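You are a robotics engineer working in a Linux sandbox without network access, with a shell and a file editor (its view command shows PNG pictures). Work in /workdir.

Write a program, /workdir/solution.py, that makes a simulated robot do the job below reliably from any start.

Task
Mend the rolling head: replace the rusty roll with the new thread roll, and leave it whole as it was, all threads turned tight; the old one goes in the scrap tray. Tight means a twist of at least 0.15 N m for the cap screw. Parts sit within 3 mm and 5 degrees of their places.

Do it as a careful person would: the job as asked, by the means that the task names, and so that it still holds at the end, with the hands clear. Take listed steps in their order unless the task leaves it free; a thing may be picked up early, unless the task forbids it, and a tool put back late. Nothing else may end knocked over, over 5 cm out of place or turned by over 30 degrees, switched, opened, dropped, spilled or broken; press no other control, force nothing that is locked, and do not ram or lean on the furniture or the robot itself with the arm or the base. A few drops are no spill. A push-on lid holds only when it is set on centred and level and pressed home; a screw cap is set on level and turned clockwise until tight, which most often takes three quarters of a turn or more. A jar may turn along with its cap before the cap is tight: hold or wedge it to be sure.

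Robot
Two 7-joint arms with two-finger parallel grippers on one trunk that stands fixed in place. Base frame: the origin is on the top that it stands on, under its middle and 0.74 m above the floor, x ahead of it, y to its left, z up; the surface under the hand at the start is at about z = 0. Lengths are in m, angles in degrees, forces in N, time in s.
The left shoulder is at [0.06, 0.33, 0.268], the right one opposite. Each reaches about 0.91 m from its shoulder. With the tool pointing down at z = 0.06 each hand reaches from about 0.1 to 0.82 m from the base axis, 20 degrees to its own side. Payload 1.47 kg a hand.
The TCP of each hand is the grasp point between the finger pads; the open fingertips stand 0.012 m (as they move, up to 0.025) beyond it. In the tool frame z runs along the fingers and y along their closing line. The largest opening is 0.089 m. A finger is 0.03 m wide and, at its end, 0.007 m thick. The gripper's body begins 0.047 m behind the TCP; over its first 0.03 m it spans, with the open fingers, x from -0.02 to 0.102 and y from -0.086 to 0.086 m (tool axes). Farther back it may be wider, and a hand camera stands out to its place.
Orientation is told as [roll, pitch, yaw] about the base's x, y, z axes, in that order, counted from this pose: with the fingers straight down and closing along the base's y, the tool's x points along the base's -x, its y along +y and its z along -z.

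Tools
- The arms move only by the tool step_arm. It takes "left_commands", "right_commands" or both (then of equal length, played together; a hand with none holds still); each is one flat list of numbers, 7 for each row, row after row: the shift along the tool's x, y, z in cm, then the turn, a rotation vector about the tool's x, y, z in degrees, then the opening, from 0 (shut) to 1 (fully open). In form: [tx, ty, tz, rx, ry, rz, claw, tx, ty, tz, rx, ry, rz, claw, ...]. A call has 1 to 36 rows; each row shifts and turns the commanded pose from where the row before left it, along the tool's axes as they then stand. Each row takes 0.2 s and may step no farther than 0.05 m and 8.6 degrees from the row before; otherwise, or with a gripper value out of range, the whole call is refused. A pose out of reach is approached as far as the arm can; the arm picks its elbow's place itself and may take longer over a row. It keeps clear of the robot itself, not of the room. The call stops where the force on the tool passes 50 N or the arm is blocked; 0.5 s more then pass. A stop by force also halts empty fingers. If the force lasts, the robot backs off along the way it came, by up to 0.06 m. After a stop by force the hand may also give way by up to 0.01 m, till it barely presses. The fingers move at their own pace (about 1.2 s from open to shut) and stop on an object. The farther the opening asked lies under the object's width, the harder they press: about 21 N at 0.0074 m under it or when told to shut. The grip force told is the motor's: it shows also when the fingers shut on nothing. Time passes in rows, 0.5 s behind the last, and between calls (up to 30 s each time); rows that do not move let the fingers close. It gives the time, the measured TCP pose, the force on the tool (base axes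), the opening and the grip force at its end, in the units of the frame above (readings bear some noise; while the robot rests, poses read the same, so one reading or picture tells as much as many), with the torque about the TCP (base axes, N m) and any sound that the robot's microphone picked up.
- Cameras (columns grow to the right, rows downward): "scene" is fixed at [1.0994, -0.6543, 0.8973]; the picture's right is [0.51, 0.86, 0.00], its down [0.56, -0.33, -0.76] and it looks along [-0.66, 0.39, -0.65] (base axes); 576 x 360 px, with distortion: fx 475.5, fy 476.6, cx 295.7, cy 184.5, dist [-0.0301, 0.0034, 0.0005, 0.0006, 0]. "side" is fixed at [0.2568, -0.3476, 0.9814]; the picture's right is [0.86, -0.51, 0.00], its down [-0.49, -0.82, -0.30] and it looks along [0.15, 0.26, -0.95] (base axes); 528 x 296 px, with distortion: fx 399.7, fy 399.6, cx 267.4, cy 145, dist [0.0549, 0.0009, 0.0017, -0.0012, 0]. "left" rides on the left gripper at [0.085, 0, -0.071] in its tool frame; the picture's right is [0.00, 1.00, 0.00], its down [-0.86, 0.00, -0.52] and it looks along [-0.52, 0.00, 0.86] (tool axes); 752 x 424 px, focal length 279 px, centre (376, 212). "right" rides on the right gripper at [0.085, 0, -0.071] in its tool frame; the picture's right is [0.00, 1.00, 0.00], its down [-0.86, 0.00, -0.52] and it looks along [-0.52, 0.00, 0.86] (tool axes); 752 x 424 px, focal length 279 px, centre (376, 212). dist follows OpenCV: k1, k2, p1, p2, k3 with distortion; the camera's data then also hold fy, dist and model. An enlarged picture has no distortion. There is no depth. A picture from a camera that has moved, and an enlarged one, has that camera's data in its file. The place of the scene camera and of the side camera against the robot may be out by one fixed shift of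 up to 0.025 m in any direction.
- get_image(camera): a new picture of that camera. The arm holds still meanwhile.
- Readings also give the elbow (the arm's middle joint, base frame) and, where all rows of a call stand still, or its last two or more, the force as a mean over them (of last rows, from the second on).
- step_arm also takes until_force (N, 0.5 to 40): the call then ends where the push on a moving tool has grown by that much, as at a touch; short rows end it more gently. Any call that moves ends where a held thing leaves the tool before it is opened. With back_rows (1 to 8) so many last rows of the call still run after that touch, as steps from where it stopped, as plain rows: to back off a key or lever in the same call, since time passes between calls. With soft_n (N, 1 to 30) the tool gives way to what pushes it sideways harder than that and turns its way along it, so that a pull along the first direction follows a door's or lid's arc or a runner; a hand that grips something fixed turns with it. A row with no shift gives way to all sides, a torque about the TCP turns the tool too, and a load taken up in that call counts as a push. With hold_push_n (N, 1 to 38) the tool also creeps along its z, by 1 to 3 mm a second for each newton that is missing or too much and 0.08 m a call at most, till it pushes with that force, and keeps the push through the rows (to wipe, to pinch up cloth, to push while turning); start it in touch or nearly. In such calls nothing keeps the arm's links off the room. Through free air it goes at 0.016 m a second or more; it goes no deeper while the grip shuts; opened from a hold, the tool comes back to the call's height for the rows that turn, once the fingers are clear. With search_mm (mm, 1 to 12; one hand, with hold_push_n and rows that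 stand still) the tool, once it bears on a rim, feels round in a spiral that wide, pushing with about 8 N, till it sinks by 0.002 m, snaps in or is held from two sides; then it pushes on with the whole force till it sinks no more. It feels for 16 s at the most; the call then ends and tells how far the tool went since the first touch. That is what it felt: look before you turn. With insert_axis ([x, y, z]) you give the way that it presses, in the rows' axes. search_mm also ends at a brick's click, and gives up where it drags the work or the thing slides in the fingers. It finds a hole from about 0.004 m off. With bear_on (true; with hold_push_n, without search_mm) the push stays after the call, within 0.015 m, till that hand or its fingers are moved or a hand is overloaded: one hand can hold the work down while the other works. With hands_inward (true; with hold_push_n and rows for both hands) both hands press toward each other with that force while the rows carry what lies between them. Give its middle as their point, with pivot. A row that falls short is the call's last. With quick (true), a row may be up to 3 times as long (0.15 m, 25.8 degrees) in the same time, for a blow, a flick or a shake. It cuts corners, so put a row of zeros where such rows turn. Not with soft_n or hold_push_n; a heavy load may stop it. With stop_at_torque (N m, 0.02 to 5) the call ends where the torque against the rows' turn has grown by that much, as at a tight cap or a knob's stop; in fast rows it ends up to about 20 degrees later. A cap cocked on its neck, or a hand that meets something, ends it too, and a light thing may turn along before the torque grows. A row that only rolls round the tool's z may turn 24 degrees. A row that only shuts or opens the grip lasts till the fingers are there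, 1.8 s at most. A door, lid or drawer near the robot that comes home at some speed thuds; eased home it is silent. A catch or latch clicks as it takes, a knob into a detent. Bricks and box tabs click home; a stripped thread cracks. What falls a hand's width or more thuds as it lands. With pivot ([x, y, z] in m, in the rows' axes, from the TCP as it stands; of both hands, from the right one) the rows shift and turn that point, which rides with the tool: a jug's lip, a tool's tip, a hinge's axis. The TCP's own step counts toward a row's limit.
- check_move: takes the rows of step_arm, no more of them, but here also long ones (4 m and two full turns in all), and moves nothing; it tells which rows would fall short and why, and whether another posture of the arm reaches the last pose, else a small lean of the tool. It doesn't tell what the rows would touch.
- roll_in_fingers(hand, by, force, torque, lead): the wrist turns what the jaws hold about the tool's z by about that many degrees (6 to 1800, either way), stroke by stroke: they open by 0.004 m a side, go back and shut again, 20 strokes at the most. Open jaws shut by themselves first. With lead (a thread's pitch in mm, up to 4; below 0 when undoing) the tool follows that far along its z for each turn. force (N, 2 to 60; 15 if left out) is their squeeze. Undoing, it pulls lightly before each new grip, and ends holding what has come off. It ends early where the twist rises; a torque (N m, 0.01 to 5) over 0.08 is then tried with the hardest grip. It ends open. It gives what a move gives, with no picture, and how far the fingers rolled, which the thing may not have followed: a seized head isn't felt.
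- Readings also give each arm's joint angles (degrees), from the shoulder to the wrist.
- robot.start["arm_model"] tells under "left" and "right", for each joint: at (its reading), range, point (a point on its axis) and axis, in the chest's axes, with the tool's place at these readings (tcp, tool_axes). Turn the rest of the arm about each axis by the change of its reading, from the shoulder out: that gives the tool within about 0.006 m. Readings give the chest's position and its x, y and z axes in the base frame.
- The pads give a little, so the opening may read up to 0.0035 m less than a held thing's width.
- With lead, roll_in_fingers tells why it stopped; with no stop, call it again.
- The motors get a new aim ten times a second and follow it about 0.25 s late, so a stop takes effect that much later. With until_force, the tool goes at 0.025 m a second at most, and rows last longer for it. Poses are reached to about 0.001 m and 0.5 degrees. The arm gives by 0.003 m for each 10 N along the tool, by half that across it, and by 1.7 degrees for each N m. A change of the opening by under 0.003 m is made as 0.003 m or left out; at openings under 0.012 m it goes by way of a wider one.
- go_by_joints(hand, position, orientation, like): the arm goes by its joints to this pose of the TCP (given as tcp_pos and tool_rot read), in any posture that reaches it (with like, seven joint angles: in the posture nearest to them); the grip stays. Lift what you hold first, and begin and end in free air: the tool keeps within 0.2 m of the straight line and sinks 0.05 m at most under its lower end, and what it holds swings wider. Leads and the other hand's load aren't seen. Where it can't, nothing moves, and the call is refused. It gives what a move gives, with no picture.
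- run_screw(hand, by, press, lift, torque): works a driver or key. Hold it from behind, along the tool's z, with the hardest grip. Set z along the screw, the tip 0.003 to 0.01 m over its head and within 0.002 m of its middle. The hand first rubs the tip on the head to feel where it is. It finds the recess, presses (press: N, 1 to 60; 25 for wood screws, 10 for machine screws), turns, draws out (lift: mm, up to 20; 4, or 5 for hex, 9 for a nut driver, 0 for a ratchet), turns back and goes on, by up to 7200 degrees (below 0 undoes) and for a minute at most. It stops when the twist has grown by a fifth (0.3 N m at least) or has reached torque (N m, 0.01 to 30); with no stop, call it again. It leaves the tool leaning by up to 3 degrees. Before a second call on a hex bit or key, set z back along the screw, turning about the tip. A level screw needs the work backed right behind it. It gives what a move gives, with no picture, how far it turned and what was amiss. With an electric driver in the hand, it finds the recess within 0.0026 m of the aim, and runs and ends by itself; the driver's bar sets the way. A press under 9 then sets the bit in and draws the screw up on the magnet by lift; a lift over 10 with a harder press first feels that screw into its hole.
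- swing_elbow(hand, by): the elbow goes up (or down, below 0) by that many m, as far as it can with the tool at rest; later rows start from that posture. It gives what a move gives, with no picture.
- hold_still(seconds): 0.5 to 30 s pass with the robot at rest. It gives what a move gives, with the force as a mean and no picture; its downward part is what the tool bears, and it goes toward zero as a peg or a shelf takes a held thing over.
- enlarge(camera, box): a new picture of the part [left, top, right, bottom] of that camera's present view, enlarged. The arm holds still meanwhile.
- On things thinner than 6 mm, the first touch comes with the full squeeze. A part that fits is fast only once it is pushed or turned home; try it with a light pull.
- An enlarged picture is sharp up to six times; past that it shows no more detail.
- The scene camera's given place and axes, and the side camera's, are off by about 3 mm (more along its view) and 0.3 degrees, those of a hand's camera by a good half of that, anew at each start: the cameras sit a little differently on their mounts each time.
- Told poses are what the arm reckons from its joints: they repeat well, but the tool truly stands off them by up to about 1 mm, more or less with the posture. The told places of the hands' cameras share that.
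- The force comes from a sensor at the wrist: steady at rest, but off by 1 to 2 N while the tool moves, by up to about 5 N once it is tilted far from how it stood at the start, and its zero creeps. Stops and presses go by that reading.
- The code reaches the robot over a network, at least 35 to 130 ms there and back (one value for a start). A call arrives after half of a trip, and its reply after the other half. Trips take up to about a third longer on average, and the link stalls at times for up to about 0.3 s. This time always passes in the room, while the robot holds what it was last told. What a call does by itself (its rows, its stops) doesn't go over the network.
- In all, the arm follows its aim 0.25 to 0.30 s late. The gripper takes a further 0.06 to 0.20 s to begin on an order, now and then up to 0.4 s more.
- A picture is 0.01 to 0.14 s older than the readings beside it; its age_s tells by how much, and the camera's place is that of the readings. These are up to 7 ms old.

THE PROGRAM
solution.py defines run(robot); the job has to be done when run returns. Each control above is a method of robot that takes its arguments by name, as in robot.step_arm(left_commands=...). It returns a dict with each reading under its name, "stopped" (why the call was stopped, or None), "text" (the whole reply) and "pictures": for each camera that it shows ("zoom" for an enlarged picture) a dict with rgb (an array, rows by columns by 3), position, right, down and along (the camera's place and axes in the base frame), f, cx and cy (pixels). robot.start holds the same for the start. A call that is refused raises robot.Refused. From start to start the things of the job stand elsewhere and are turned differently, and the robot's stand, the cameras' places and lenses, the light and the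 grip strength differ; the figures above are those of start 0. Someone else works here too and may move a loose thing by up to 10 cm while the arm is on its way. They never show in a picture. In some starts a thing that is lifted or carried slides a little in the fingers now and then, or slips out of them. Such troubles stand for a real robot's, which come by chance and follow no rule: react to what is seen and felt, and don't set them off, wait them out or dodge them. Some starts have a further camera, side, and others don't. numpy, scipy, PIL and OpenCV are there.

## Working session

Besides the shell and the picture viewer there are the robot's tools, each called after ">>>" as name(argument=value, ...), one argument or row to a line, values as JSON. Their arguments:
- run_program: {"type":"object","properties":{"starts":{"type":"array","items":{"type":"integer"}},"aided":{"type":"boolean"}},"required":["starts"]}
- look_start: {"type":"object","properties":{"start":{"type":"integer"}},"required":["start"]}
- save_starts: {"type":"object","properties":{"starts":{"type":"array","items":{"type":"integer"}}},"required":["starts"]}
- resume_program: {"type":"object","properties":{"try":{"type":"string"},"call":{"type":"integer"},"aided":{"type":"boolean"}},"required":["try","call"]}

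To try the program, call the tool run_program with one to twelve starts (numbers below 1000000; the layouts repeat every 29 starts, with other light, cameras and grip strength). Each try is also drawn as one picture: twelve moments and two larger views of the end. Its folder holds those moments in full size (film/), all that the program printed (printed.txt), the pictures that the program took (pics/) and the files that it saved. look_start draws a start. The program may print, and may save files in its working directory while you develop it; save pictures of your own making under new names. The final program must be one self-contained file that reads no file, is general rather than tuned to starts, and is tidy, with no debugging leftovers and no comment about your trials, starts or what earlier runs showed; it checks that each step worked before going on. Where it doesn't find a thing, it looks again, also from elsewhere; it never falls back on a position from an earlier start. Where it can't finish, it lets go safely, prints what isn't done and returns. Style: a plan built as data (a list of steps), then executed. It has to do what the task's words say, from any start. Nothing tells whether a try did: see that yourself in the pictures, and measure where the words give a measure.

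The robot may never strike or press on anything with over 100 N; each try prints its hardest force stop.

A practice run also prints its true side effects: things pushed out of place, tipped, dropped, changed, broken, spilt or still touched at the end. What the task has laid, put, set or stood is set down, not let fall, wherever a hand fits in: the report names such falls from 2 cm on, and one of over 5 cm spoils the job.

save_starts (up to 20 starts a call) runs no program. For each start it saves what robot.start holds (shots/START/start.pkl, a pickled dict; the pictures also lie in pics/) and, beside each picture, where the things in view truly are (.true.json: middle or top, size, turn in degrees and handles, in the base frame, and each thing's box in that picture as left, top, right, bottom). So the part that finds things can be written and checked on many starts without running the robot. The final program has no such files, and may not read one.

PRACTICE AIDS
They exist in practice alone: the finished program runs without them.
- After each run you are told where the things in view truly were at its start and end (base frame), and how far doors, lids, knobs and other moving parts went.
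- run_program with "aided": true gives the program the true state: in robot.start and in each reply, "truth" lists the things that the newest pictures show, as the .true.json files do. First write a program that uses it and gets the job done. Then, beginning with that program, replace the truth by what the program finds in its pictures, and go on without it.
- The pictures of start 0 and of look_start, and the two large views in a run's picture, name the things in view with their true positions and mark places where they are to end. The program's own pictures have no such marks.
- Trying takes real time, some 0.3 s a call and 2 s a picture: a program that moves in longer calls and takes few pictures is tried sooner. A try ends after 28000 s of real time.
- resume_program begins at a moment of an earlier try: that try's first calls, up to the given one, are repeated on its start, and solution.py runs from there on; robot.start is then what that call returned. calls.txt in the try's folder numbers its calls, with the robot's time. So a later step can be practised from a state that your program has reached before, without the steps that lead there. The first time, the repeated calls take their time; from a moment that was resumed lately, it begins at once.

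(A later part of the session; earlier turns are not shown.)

>>> run_program(
  starts=[1,7,11,13,14,18,21,22],
  aided=true,
)

```text
start 1: the program ran to its end; ended at 1039 s after 445 calls; force stops 0; side effects: none; picture: runs/020_start1/film.png
truly, at the start (base frame, m): thread roll middle [0.284, -0.291, 0.013], turned 11.0 degrees; bronze thrust washer middle [0.367, -0.199, 0.073], turned -45.0 degrees; thread roll middle [0.419, -0.185, 0.057], turned -45.0 degrees; bronze thrust washer middle [0.419, -0.185, 0.073], turned -45.0 degrees; thread roll middle [0.381, -0.147, 0.057], turned -45.0 degrees; bronze thrust washer middle [0.381, -0.147, 0.073], turned -45.0 degrees; front plate middle [0.383, -0.182, 0.089], turned -45.0 degrees; cap screw middle [0.367, -0.199, 0.082], turned -45.0 degrees; cap screw middle [0.419, -0.185, 0.082], turned -45.0 degrees; cap screw middle [0.381, -0.147, 0.082], turned -45.0 degrees; rusty roll middle [0.367, -0.199, 0.057], turned -45.0 degrees; scrap tray top [0.275, -0.078, 0.004], turned -145.0 degrees; tee handled hex key middle [0.555, -0.301, 0.058], turned -45.0 degrees; leaflet middle [0.567, 0.018, 0.133], turned -47.0 degrees; scrap tray middle [0.275, -0.078, 0.015], turned -145.0 degrees
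truly, at the end (base frame, m): thread roll middle [0.367, -0.199, 0.057], turned 167.0 degrees; bronze thrust washer middle [0.367, -0.199, 0.073], turned -47.0 degrees; thread roll middle [0.419, -0.185, 0.057], turned -45.0 degrees; bronze thrust washer middle [0.419, -0.185, 0.073], turned -45.0 degrees; thread roll middle [0.381, -0.147, 0.057], turned -45.0 degrees; bronze thrust washer middle [0.381, -0.147, 0.073], turned -45.0 degrees; front plate middle [0.384, -0.182, 0.089], turned -45.0 degrees; cap screw middle [0.367, -0.199, 0.082], turned 99.0 degrees; cap screw middle [0.419, -0.185, 0.082], turned 99.0 degrees; cap screw middle [0.381, -0.147, 0.082], turned 111.0 degrees; rusty roll middle [0.277, -0.077, 0.017], turned 35.0 degrees; scrap tray top [0.275, -0.078, 0.004], turned -145.0 degrees
The rolling head is mended.

start 7: the program ran to its end; ended at 985 s after 434 calls; force stops 0; side effects: none; picture: runs/020_start7/film.png
truly, at the start (base frame, m): thread roll middle [0.174, -0.228, 0.013], turned 150.0 degrees; bronze thrust washer middle [0.367, -0.199, 0.073], turned -45.0 degrees; thread roll middle [0.419, -0.185, 0.057], turned -45.0 degrees; bronze thrust washer middle [0.419, -0.185, 0.073], turned -45.0 degrees; thread roll middle [0.381, -0.147, 0.057], turned -45.0 degrees; bronze thrust washer middle [0.381, -0.147, 0.073], turned -45.0 degrees; front plate middle [0.383, -0.182, 0.089], turned -45.0 degrees; cap screw middle [0.367, -0.199, 0.082], turned -45.0 degrees; cap screw middle [0.419, -0.185, 0.082], turned -45.0 degrees; cap screw middle [0.381, -0.147, 0.082], turned -45.0 degrees; rusty roll middle [0.367, -0.199, 0.057], turned -45.0 degrees; scrap tray top [0.264, -0.035, 0.004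], turned -173.0 degrees; leaflet middle [0.561, 0.011, 0.133], turned -50.0 degrees; tee handled hex key middle [0.555, -0.301, 0.058], turned -45.0 degrees; scrap tray middle [0.264, -0.035, 0.015], turned -173.0 degrees
truly, at the end (base frame, m): thread roll middle [0.367, -0.199, 0.057], turned 133.0 degrees; bronze thrust washer middle [0.367, -0.199, 0.073], turned -44.0 degrees; thread roll middle [0.419, -0.185, 0.057], turned -45.0 degrees; bronze thrust washer middle [0.419, -0.185, 0.073], turned -45.0 degrees; thread roll middle [0.381, -0.147, 0.057], turned -45.0 degrees; bronze thrust washer middle [0.381, -0.147, 0.073], turned -45.0 degrees; front plate middle [0.383, -0.182, 0.089], turned -45.0 degrees; cap screw middle [0.367, -0.199, 0.082], turned 84.0 degrees; cap screw middle [0.419, -0.185, 0.082], turned 74.0 degrees; cap screw middle [0.381, -0.147, 0.082], turned 75.0 degrees; rusty roll middle [0.265, -0.035, 0.017], turned 8.0 degrees; scrap tray top [0.264, -0.035, 0.004], turned -173.0 degrees
The rolling head is mended.

start 11: the program ran to its end; ended at 987 s after 398 calls; force stops 0; side effects: none; picture: runs/020_start11/film.png
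truly, at the start (base frame, m): thread roll middle [0.259, 0.359, 0.013], turned -29.0 degrees; bronze thrust washer middle [0.296, 0.128, 0.073], turned -135.0 degrees; thread roll middle [0.31, 0.076, 0.057], turned -135.0 degrees; thread roll middle [0.348, 0.114, 0.057], turned -135.0 degrees; bronze thrust washer middle [0.348, 0.114, 0.073], turned -135.0 degrees; front plate middle [0.313, 0.111, 0.089], turned -135.0 degrees; cap screw middle [0.296, 0.128, 0.082], turned -135.0 degrees; cap screw middle [0.31, 0.076, 0.082], turned -135.0 degrees; cap screw middle [0.348, 0.114, 0.082], turned -135.0 degrees; rusty roll middle [0.296, 0.128, 0.057], turned -135.0 degrees; scrap tray top [0.391, 0.276, 0.004], turned -122.0 degrees; leaflet middle [0.517, -0.121, 0.133], turned -132.0 degrees; tee handled hex key middle [0.194, -0.06, 0.058], turned -135.0 degrees; scrap tray middle [0.391, 0.276, 0.015], turned -122.0 degrees
truly, at the end (base frame, m): thread roll middle [0.297, 0.128, 0.057], turned -82.0 degrees; bronze thrust washer middle [0.296, 0.128, 0.073], turned -135.0 degrees; thread roll middle [0.31, 0.076, 0.057], turned -135.0 degrees; bronze thrust washer middle [0.31, 0.076, 0.073], turned -135.0 degrees; thread roll middle [0.348, 0.114, 0.057], turned -135.0 degrees; bronze thrust washer middle [0.348, 0.114, 0.073], turned -135.0 degrees; front plate middle [0.313, 0.111, 0.089], turned -135.0 degrees; cap screw middle [0.296, 0.128, 0.082], turned 19.0 degrees; cap screw middle [0.31, 0.076, 0.082], turned 19.0 degrees; cap screw middle [0.348, 0.114, 0.082], turned 16.0 degrees; rusty roll middle [0.392, 0.276, 0.017], turned -126.0 degrees; scrap tray top [0.391, 0.276, 0.004], turned -122.0 degrees
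Stopped: the hex key has dropped.  Not done: tighten cap screw 3; put the hex key back; inspect the head; draw the hand back.

start 13: the program ran to its end; ended at 1051 s after 447 calls; force stops 0; side effects: none; picture: runs/020_start13/film.png
truly, at the start (base frame, m): thread roll middle [0.283, 0.214, 0.013], turned -166.0 degrees; bronze thrust washer middle [0.226, 0.057, 0.073], turned -135.0 degrees; thread roll middle [0.239, 0.005, 0.057], turned -135.0 degrees; thread roll middle [0.277, 0.043, 0.057], turned -135.0 degrees; bronze thrust washer middle [0.277, 0.043, 0.073], turned -135.0 degrees; front plate middle [0.242, 0.041, 0.089], turned -135.0 degrees; cap screw middle [0.226, 0.057, 0.082], turned -135.0 degrees; cap screw middle [0.239, 0.005, 0.082], turned -135.0 degrees; cap screw middle [0.277, 0.043, 0.082], turned -135.0 degrees; rusty roll middle [0.226, 0.057, 0.057], turned -135.0 degrees; scrap tray top [0.388, 0.155, 0.004], turned 138.0 degrees; leaflet middle [0.521, -0.067, 0.133], turned -143.0 degrees; tee handled hex key middle [0.124, -0.131, 0.058], turned -135.0 degrees; scrap tray middle [0.388, 0.155, 0.015], turned 138.0 degrees
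truly, at the end (base frame, m): thread roll middle [0.225, 0.057, 0.057], turned 162.0 degrees; bronze thrust washer middle [0.225, 0.057, 0.073], turned 24.0 degrees; thread roll middle [0.239, 0.005, 0.057], turned -135.0 degrees; bronze thrust washer middle [0.239, 0.005, 0.073], turned -135.0 degrees; thread roll middle [0.277, 0.043, 0.057], turned -135.0 degrees; bronze thrust washer middle [0.277, 0.043, 0.073], turned -135.0 degrees; front plate middle [0.242, 0.041, 0.089], turned -135.0 degrees; cap screw middle [0.226, 0.057, 0.082], turned 9.0 degrees; cap screw middle [0.239, 0.005, 0.082], turned 21.0 degrees; cap screw middle [0.277, 0.043, 0.082], turned 20.0 degrees; rusty roll middle [0.39, 0.152, 0.017], turned -46.0 degrees; scrap tray top [0.388, 0.155, 0.004], turned 138.0 degrees
The rolling head is mended.

start 14: the program ran to its end; ended at 1049 s after 459 calls; force stops 0; side effects: none; picture: runs/020_start14/film.png
truly, at the start (base frame, m): thread roll middle [0.148, -0.211, 0.013], turned -78.0 degrees; bronze thrust washer middle [0.296, -0.128, 0.073], turned -45.0 degrees; thread roll middle [0.348, -0.114, 0.057], turned -45.0 degrees; bronze thrust washer middle [0.348, -0.114, 0.073], turned -45.0 degrees; thread roll middle [0.31, -0.076, 0.057], turned -45.0 degrees; bronze thrust washer middle [0.31, -0.076, 0.073], turned -45.0 degrees; front plate middle [0.313, -0.112, 0.089], turned -45.0 degrees; cap screw middle [0.296, -0.128, 0.082], turned -45.0 degrees; cap screw middle [0.348, -0.114, 0.082], turned -45.0 degrees; cap screw middle [0.31, -0.076, 0.082], turned -45.0 degrees; rusty roll middle [0.296, -0.128, 0.057], turned -45.0 degrees; scrap tray top [0.155, 0.111, 0.004], turned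 -66.0 degrees; leaflet middle [0.563, -0.02, 0.133], turned -59.0 degrees; tee handled hex key middle [0.484, -0.23, 0.058], turned -45.0 degrees
truly, at the end (base frame, m): thread roll middle [0.296, -0.128, 0.057], turned 122.0 degrees; bronze thrust washer middle [0.297, -0.128, 0.073], turned -30.0 degrees; thread roll middle [0.348, -0.114, 0.057], turned -45.0 degrees; bronze thrust washer middle [0.348, -0.114, 0.073], turned -45.0 degrees; thread roll middle [0.31, -0.076, 0.057], turned -45.0 degrees; bronze thrust washer middle [0.31, -0.076, 0.073], turned -45.0 degrees; front plate middle [0.313, -0.111, 0.089], turned -45.0 degrees; cap screw middle [0.296, -0.128, 0.082], turned 104.0 degrees; cap screw middle [0.348, -0.114, 0.082], turned 112.0 degrees; cap screw middle [0.31, -0.076, 0.082], turned 103.0 degrees; rusty roll middle [0.155, 0.112, 0.017], turned -64.0 degrees; scrap tray top [0.155, 0.111, 0.004], turned -66.0 degrees
The rolling head is mended.

start 18: the program ran to its end; ended at 1106 s after 475 calls; force stops 0; side effects: none; picture: runs/020_start18/film.png
truly, at the start (base frame, m): thread roll middle [0.191, -0.244, 0.013], turned -35.0 degrees; bronze thrust washer middle [0.367, -0.199, 0.073], turned -45.0 degrees; thread roll middle [0.419, -0.185, 0.057], turned -45.0 degrees; bronze thrust washer middle [0.419, -0.185, 0.073], turned -45.0 degrees; thread roll middle [0.381, -0.147, 0.057], turned -45.0 degrees; bronze thrust washer middle [0.381, -0.147, 0.073], turned -45.0 degrees; front plate middle [0.383, -0.182, 0.089], turned -45.0 degrees; cap screw middle [0.367, -0.199, 0.082], turned -45.0 degrees; cap screw middle [0.419, -0.185, 0.082], turned -45.0 degrees; cap screw middle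 [0.381, -0.147, 0.082], turned -45.0 degrees; rusty roll middle [0.367, -0.199, 0.057], turned -45.0 degrees; scrap tray top [0.196, -0.004, 0.004], turned -44.0 degrees; leaflet middle [0.579, 0.001, 0.133], turned -55.0 degrees; tee handled hex key middle [0.555, -0.301, 0.058], turned -45.0 degrees; scrap tray middle [0.196, -0.004, 0.015], turned -44.0 degrees
truly, at the end (base frame, m): thread roll middle [0.367, -0.199, 0.057], turned -28.0 degrees; bronze thrust washer middle [0.367, -0.199, 0.073], turned 54.0 degrees; thread roll middle [0.419, -0.185, 0.057], turned -45.0 degrees; bronze thrust washer middle [0.419, -0.185, 0.073], turned -45.0 degrees; thread roll middle [0.381, -0.147, 0.057], turned -45.0 degrees; bronze thrust washer middle [0.381, -0.147, 0.073], turned -45.0 degrees; front plate middle [0.383, -0.182, 0.089], turned -45.0 degrees; cap screw middle [0.367, -0.199, 0.082], turned 104.0 degrees; cap screw middle [0.419, -0.185, 0.082], turned 99.0 degrees; cap screw middle [0.381, -0.147, 0.082], turned 108.0 degrees; rusty roll middle [0.196, -0.002, 0.017], turned -43.0 degrees; scrap tray top [0.196, -0.004, 0.004], turned -44.0 degrees
The rolling head is mended.

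start 21: the program ran to its end; ended at 989 s after 424 calls; force stops 0; side effects: none; picture: runs/020_start21/film.png
truly, at the start (base frame, m): thread roll middle [0.484, -0.202, 0.013], turned 44.0 degrees; bronze thrust washer middle [0.332, -0.234, 0.073], turned -45.0 degrees; thread roll middle [0.383, -0.22, 0.057], turned -45.0 degrees; bronze thrust washer middle [0.383, -0.22, 0.073], turned -45.0 degrees; thread roll middle [0.346, -0.182, 0.057], turned -45.0 degrees; bronze thrust washer middle [0.346, -0.182, 0.073], turned -45.0 degrees; front plate middle [0.348, -0.218, 0.089], turned -45.0 degrees; cap screw middle [0.332, -0.234, 0.082], turned -45.0 degrees; cap screw middle [0.383, -0.22, 0.082], turned -45.0 degrees; cap screw middle [0.346, -0.182, 0.082], turned -45.0 degrees; rusty roll middle [0.332, -0.234, 0.057], turned -45.0 degrees; scrap tray top [0.205, -0.085, 0.004], turned 79.0 degrees; leaflet middle [0.593, -0.026, 0.133], turned -45.0 degrees; tee handled hex key middle [0.52, -0.336, 0.058], turned -45.0 degrees; scrap tray middle [0.205, -0.085, 0.015], turned 79.0 degrees
truly, at the end (base frame, m): thread roll middle [0.332, -0.234, 0.057], turned 57.0 degrees; bronze thrust washer middle [0.332, -0.234, 0.073], turned -45.0 degrees; thread roll middle [0.383, -0.22, 0.057], turned -45.0 degrees; bronze thrust washer middle [0.383, -0.22, 0.073], turned -45.0 degrees; thread roll middle [0.346, -0.182, 0.057], turned -45.0 degrees; bronze thrust washer middle [0.346, -0.182, 0.073], turned -45.0 degrees; front plate middle [0.348, -0.218, 0.089], turned -45.0 degrees; cap screw middle [0.332, -0.234, 0.082], turned 127.0 degrees; cap screw middle [0.383, -0.22, 0.082], turned 103.0 degrees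; cap screw middle [0.346, -0.182, 0.082], turned 105.0 degrees; rusty roll middle [0.206, -0.083, 0.017], turned 79.0 degrees; scrap tray top [0.205, -0.085, 0.004], turned 79.0 degrees
The rolling head is mended.

start 22: the program ran to its end; ended at 1030 s after 447 calls; force stops 0; side effects: none; picture: runs/020_start22/film.png
truly, at the start (base frame, m): thread roll middle [0.207, 0.233, 0.013], turned 64.0 degrees; bronze thrust washer middle [0.296, 0.199, 0.073], turned -135.0 degrees; thread roll middle [0.31, 0.147, 0.057], turned -135.0 degrees; bronze thrust washer middle [0.31, 0.147, 0.073], turned -135.0 degrees; thread roll middle [0.348, 0.185, 0.057], turned -135.0 degrees; bronze thrust washer middle [0.348, 0.185, 0.073], turned -135.0 degrees; front plate middle [0.313, 0.182, 0.089], turned -135.0 degrees; cap screw middle [0.296, 0.199, 0.082], turned -135.0 degrees; cap screw middle [0.31, 0.147, 0.082], turned -135.0 degrees; cap screw middle [0.348, 0.185, 0.082], turned -135.0 degrees; rusty roll middle [0.296, 0.199, 0.057], turned -135.0 degrees; scrap tray top [0.272, 0.414, 0.004], turned -64.0 degrees; leaflet middle [0.455, -0.018, 0.133], turned -152.0 degrees; tee handled hex key middle [0.194, 0.011, 0.058], turned -135.0 degrees; scrap tray middle [0.272, 0.414, 0.015], turned -64.0 degrees
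truly, at the end (base frame, m): thread roll middle [0.296, 0.199, 0.057], turned -158.0 degrees; bronze thrust washer middle [0.296, 0.198, 0.073], turned -120.0 degrees; thread roll middle [0.31, 0.147, 0.057], turned -135.0 degrees; bronze thrust washer middle [0.31, 0.147, 0.073], turned -135.0 degrees; thread roll middle [0.348, 0.185, 0.057], turned -135.0 degrees; bronze thrust washer middle [0.348, 0.185, 0.073], turned -135.0 degrees; front plate middle [0.313, 0.182, 0.089], turned -135.0 degrees; cap screw middle [0.296, 0.199, 0.082], turned 15.0 degrees; cap screw middle [0.31, 0.147, 0.082], turned 18.0 degrees; cap screw middle [0.348, 0.185, 0.082], turned 15.0 degrees; rusty roll middle [0.273, 0.417, 0.017], turned -64.0 degrees; scrap tray top [0.272, 0.414, 0.004], turned -64.0 degrees
The rolling head is mended.
```

```bash
cd /workdir; ls; wc -l src/*; cat tools/build.sh; cat tools/lg.sh
```

```text
pics
runs
shots
solution.py
src
start0
tools
view
   71 src/a_head.py
  175 src/b_arm.py
  185 src/c_view.py
   77 src/d_parts.py
   85 src/e_room.py
  172 src/f_fit.py
  267 src/g_hands.py
  394 src/h_job.py
 1426 total
#!/bin/bash
# build.sh [final|extra files]
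cd /workdir
if [ "$1" = final ]; then cat src/[a-z]_*.py > solution.py; else cat src/[a-z]_*.py tools/trace.py "$@" > solution.py; fi
python3 -c "import ast;ast.parse(open('solution.py').read())" && wc -l solution.py
#!/bin/bash
# lg.sh RUN FROM TO
sed -n "/$2/,/${3:-^NEVER}/p" /workdir/runs/$1/log.txt | sed -E 's/^ *[0-9.]+ //; s/  +/ /g' | cut -c1-${4:-130}
```

```bash
cd /workdir; cat src/a_head.py src/b_arm.py
```

```text
"""Mend the rolling head: swap its rusty thread roll for the new one.

The cap screws are spun out with the fingers and ride in the front plate while it
is lifted off.  Plate and washer wait on the table, the rusty roll goes into the
scrap tray, the new roll, the washer and the plate go back on, and the screws are
spun in and tightened with the hex key.  Everything is found with the hand cameras.
Lengths are in m, angles in degrees, forces in N.
"""
from collections import namedtuple
from dataclasses import dataclass

import cv2
import numpy as np
from scipy import ndimage
from scipy.optimize import least_squares
from scipy.spatial.transform import Rotation


class Trouble(Exception):
    """A step did not work out."""


# ---------------------------------------------------------------- geometry

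UP = np.array([0.0, 0.0, 1.0])
TOOL_DOWN = np.diag([-1.0, 1.0, -1.0])


def unit(angle):
    return np.stack([np.cos(np.radians(angle)), np.sin(np.radians(angle))], axis=-1)


def bearing(v):
    return np.degrees(np.arctan2(v[..., 1], v[..., 0]))


def distance(a, b):
    """Distance as seen from above."""
    return np.linalg.norm(np.asarray(a)[..., :2] - np.asarray(b)[..., :2], axis=-1)


def wrap(angle, period=360.0):
    return (angle + period / 2) % period - period / 2


def at(xy, z):
    """The point or points at this height over xy."""
    xy = np.asarray(xy, float)
    return np.stack(np.broadcast_arrays(xy[..., 0], xy[..., 1], z), axis=-1)


def turn(axis, angle):
    """Rotation matrix or matrices about one axis."""
    vectors = np.radians(angle)[..., None] * np.eye(3)["xyz".index(axis)]
    return Rotation.from_rotvec(vectors).as_matrix()


def turn_between(a, b):
    """The rotation vector, in a's axes and degrees, that takes axes a to axes b."""
    return Rotation.from_matrix(a.T @ b).as_rotvec(degrees=True)


def pointing_down(yaw, pitch=0.0):
    """Tool axes for fingers down at this yaw, then pitched about their closing line."""
    return turn("z", yaw) @ TOOL_DOWN @ turn("y", pitch)


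def yaw_and_pitch(axes):
    yaw = bearing(axes[:, 1]) - 90
    rest = pointing_down(yaw).T @ axes
    return yaw, np.degrees(np.arctan2(rest[0, 2], rest[0, 0]))


# ---------------------------------------------------------------- the arms

SHOULDERS = {"left": np.array([0.06, 0.33]), "right": np.array([0.06, -0.33])}
FULL_GAP = 0.0889
MAX_ROWS = 36
ROW_TURN = 8.0
WRIST_RANGE = (25.0, 335.0)             # tool yaw, counted from the arm's own heading
GIVE = np.array([0.00015, 0.00015, 0.0003])     # m for each N, in tool axes
SHOULDER_GAP = 0.22                     # the hand passes its own shoulder no nearer
CLEAR_HEIGHT = 0.13                     # all that lies or stands on the table is lower
LOOKOUT_HEIGHT = 0.38
CAMERA_AT = np.array([0.085, 0.0, -0.071])
CAMERA_AXES = np.array([[0.0, 1.0, 0.0], [-0.855, 0.0, -0.519], [-0.519, 0.0, 0.855]])
CAMERA_FOCAL, PICTURE_SIZE = 279.0, np.array([752, 424])


def fingertip(gap):
    """How far the fingertips stand beyond the TCP; the fingers swing on links."""
    return 0.0254 - 0.0542 + float(np.sqrt(0.0542 ** 2 - ((gap - 0.018) / 2) ** 2))


class Arm:
    """One arm: its latest readings, the pose that it was last told, and its camera."""

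    def __init__(self, robot, side):
        self.robot, self.side, self.shoulder = robot, side, SHOULDERS[side]
        self._read(robot.start)
        self.aim, self.aim_axes, self.claw = self.pos, self.axes, 1.0
        self.rest = self.force, self.moment     # as last read in free air
        self.hang = 0.0                 # how far a held thing reaches below the TCP
        self.parked = False
        self.camera_at = CAMERA_AT
        self.table_colour = None

    def _read(self, reply):
        def reading(name):
            return np.array(reply[f"{self.side}_{name}"], float)

        self.pos = reading("tcp_pos")
        self.axes = Rotation.from_euler("xyz", reading("tool_rot"), degrees=True).as_matrix() @ TOOL_DOWN
        self.force, self.moment = reading("wrist_force"), reading("moment")
        self.gap = float(reading("finger_gap"))
        self.last_joint = reading("joint angles")[6]

    def _rows(self, poses):
        pos, axes, rows = self.aim, self.aim_axes, []
        for next_pos, next_axes, claw in poses:
            rows += [*(axes.T @ (next_pos - pos) * 100), *turn_between(axes, next_axes), claw]
            pos, axes = next_pos, next_axes
        return {f"{self.side}_commands": [round(float(value), 5) for value in rows]}

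    def play(self, poses, **options):
        """Run through (position, axes, claw) poses, one a row; False if that was cut short."""
        self.parked = False
        for first in range(0, len(poses), MAX_ROWS):
            batch = poses[first:first + MAX_ROWS]
            reply = self.robot.step_arm(**self._rows(batch), **options)
            self._read(reply)
            self.aim, self.aim_axes, self.claw = batch[-1]
            if reply["stopped"]:
                self.aim = self.pos - self.given()
                self.aim_axes = self.axes
                return False
        return True

    def push(self):
        """The force that meets the tool."""
        return self.force - self.rest[0]

    def given(self):
        """How far the tool has given way to that force."""
        return self.axes @ (GIVE * (self.push() @ self.axes))

    def torque_about(self, point):
        """The torque that meets the tool about the upright through this point, in N m."""
        return float((self.moment - self.rest[1] + np.cross(self.pos - point, self.push()))[2])

    def _arrived(self):
        """In free air: is the tool at its aim?  Also keeps the reckoned aim from drifting."""
        miss, twist = self.pos - self.aim, turn_between(self.aim_axes, self.axes)
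        there = np.linalg.norm(miss) < 0.002 and np.linalg.norm(twist) < 1.5
        share = 0.25 if there else 1.0
        if there:
            self.rest = self.force, self.moment
        self.aim = self.aim + share * miss
        self.aim_axes = self.aim_axes @ Rotation.from_rotvec(share * twist, degrees=True).as_matrix()
        return there

    def _straight(self, pos, axes, step):
        twist = turn_between(self.aim_axes, self.aim_axes if axes is None else axes)
        count = 1 + int(max(np.linalg.norm(pos - self.aim) / step, np.linalg.norm(twist) / ROW_TURN))
        return [(self.aim + share * (pos - self.aim),
                 self.aim_axes @ Rotation.from_rotvec(share * twist, degrees=True).as_matrix(),
                 self.claw) for share in np.arange(1, count + 1) / count]

    def move(self, pos, axes=None, step=0.02):
        """A straight move through free air."""
        return self.play(self._straight(pos, axes, step)) and self._arrived()

    def feel(self, pos, axes=None, step=0.004, limit=7.0):
        """A slow straight move that ends at a touch; True if the tool got all the way."""
        self.play(self._straight(pos, axes, step), until_force=limit)
        return np.linalg.norm(self.pos - pos) < 0.002

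    def press(self, pos, axes=None):
        """A short move that goes on against a touch, as far as the arm gives."""
        self.play(self._straight(pos, axes, 0.003))

    def set_gap(self, gap):
        self.play([(self.aim, self.aim_axes, min(1.0, gap / FULL_GAP))])

    def heading(self, pos):
        return bearing(np.asarray(pos)[..., :2] - self.shoulder)

    def wrist(self, pos, yaw):
        return (yaw - self.heading(pos)) % 360

    def wrist_allows(self, pos, yaw):
        return WRIST_RANGE[0] <= self.wrist(pos, yaw) <= WRIST_RANGE[1]

    def _route(self, pos, yaw, pitch, step=0.04, row_turn=ROW_TURN):
        """Where to rise to, and the poses from there to above pos, with the wrist in its range."""
        lowest = CLEAR_HEIGHT + max(self.hang, fingertip(0.018))
        heights = np.clip([self.aim[2], pos[2]], lowest, LOOKOUT_HEIGHT)
        heights[0] = max(heights[0], min(heights[1], LOOKOUT_HEIGHT - 0.05))
        shares = np.linspace(0, 1, 400)
        way = self.aim[:2] + shares[:, None] * (pos[:2] - self.aim[:2]) - self.shoulder
        radii = np.linalg.norm(way, axis=1)
        way *= np.maximum(1, min(SHOULDER_GAP, radii[0], radii[-1]) / radii)[:, None]
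        points = at(way + self.shoulder, np.interp(shares, [0, 1], heights))
        yaw_now, pitch_now = yaw_and_pitch(self.aim_axes)
        wrist_now = 180 + self.last_joint * np.sign(self.shoulder[1])
        wrist_now += wrap(self.wrist(self.aim, yaw_now) - wrist_now)
        yaws = self.heading(points) + np.interp(shares, [0, 1], [wrist_now, self.wrist(pos, yaw)])
        pitches = np.interp(shares, [0, 1], [pitch_now, pitch])
        rows = np.cumsum(np.maximum(np.linalg.norm(np.diff(points, axis=0), axis=1) / step,
                                    np.hypot(np.diff(yaws), np.diff(pitches)) / row_turn) + 1e-9)
        picks = np.searchsorted(rows, np.linspace(0, rows[-1], int(rows[-1] * 1.05) + 2)[1:] - 1e-12) + 1
        return points[0], [(points[i], pointing_down(yaws[i], pitches[i]), self.claw) for i in picks]

    def reaches(self, pos, yaw, pitch=0.0):
        if not self.wrist_allows(pos, yaw):
            return False
        top, poses = self._route(pos, yaw, pitch, step=0.1, row_turn=30.0)
        poses = [(top, self.aim_axes, self.claw), *poses, (pos, *poses[-1][1:])]
        return "fall short" not in self.robot.check_move(**self._rows(poses))["text"]

    def travel(self, pos, yaw, pitch=0.0):
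        """Go to pos or, where that is low, to the clear height above it."""
        top, poses = self._route(pos, yaw, pitch, step=0.03 if self.hang else 0.04)
        went = abs(top[2] - self.aim[2]) < 0.01 or self.play(self._straight(top, None, 0.03))
        went = went and self.play(poses) and self._arrived()
        return went and (pos[2] < self.aim[2] + 0.005 or self.move(pos, step=0.04))

    def park(self):
        """Fold up high in front of the shoulder, out of the other arm's way."""
        if not self.parked:
            self.parked = self.travel(at(self.shoulder + [0.23, 0.0], 0.55), 180.0)
        return self.parked

    def _view(self, picture):
        return View(picture, self.pos + self.axes @ self.camera_at, self.table_colour)

    def look(self):
        return self._view(self.robot.get_image(camera=self.side)["pictures"][self.side])

    def look_closely(self, point, radius):
        """An enlarged picture of what lies within radius of the point."""
        local = CAMERA_AXES @ ((point - self.pos) @ self.axes - self.camera_at)
        half = PICTURE_SIZE / 2 * np.clip(CAMERA_FOCAL * radius / local[2] / 212, 1 / 5, 1)
        middle = np.clip(PICTURE_SIZE / 2 + CAMERA_FOCAL * local[:2] / local[2], half, PICTURE_SIZE - half)
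        box = [int(round(value)) for value in (*(middle - half), *(middle + half))]
        return self._view(self.robot.enlarge(camera=self.side, box=box)["pictures"]["zoom"])
```

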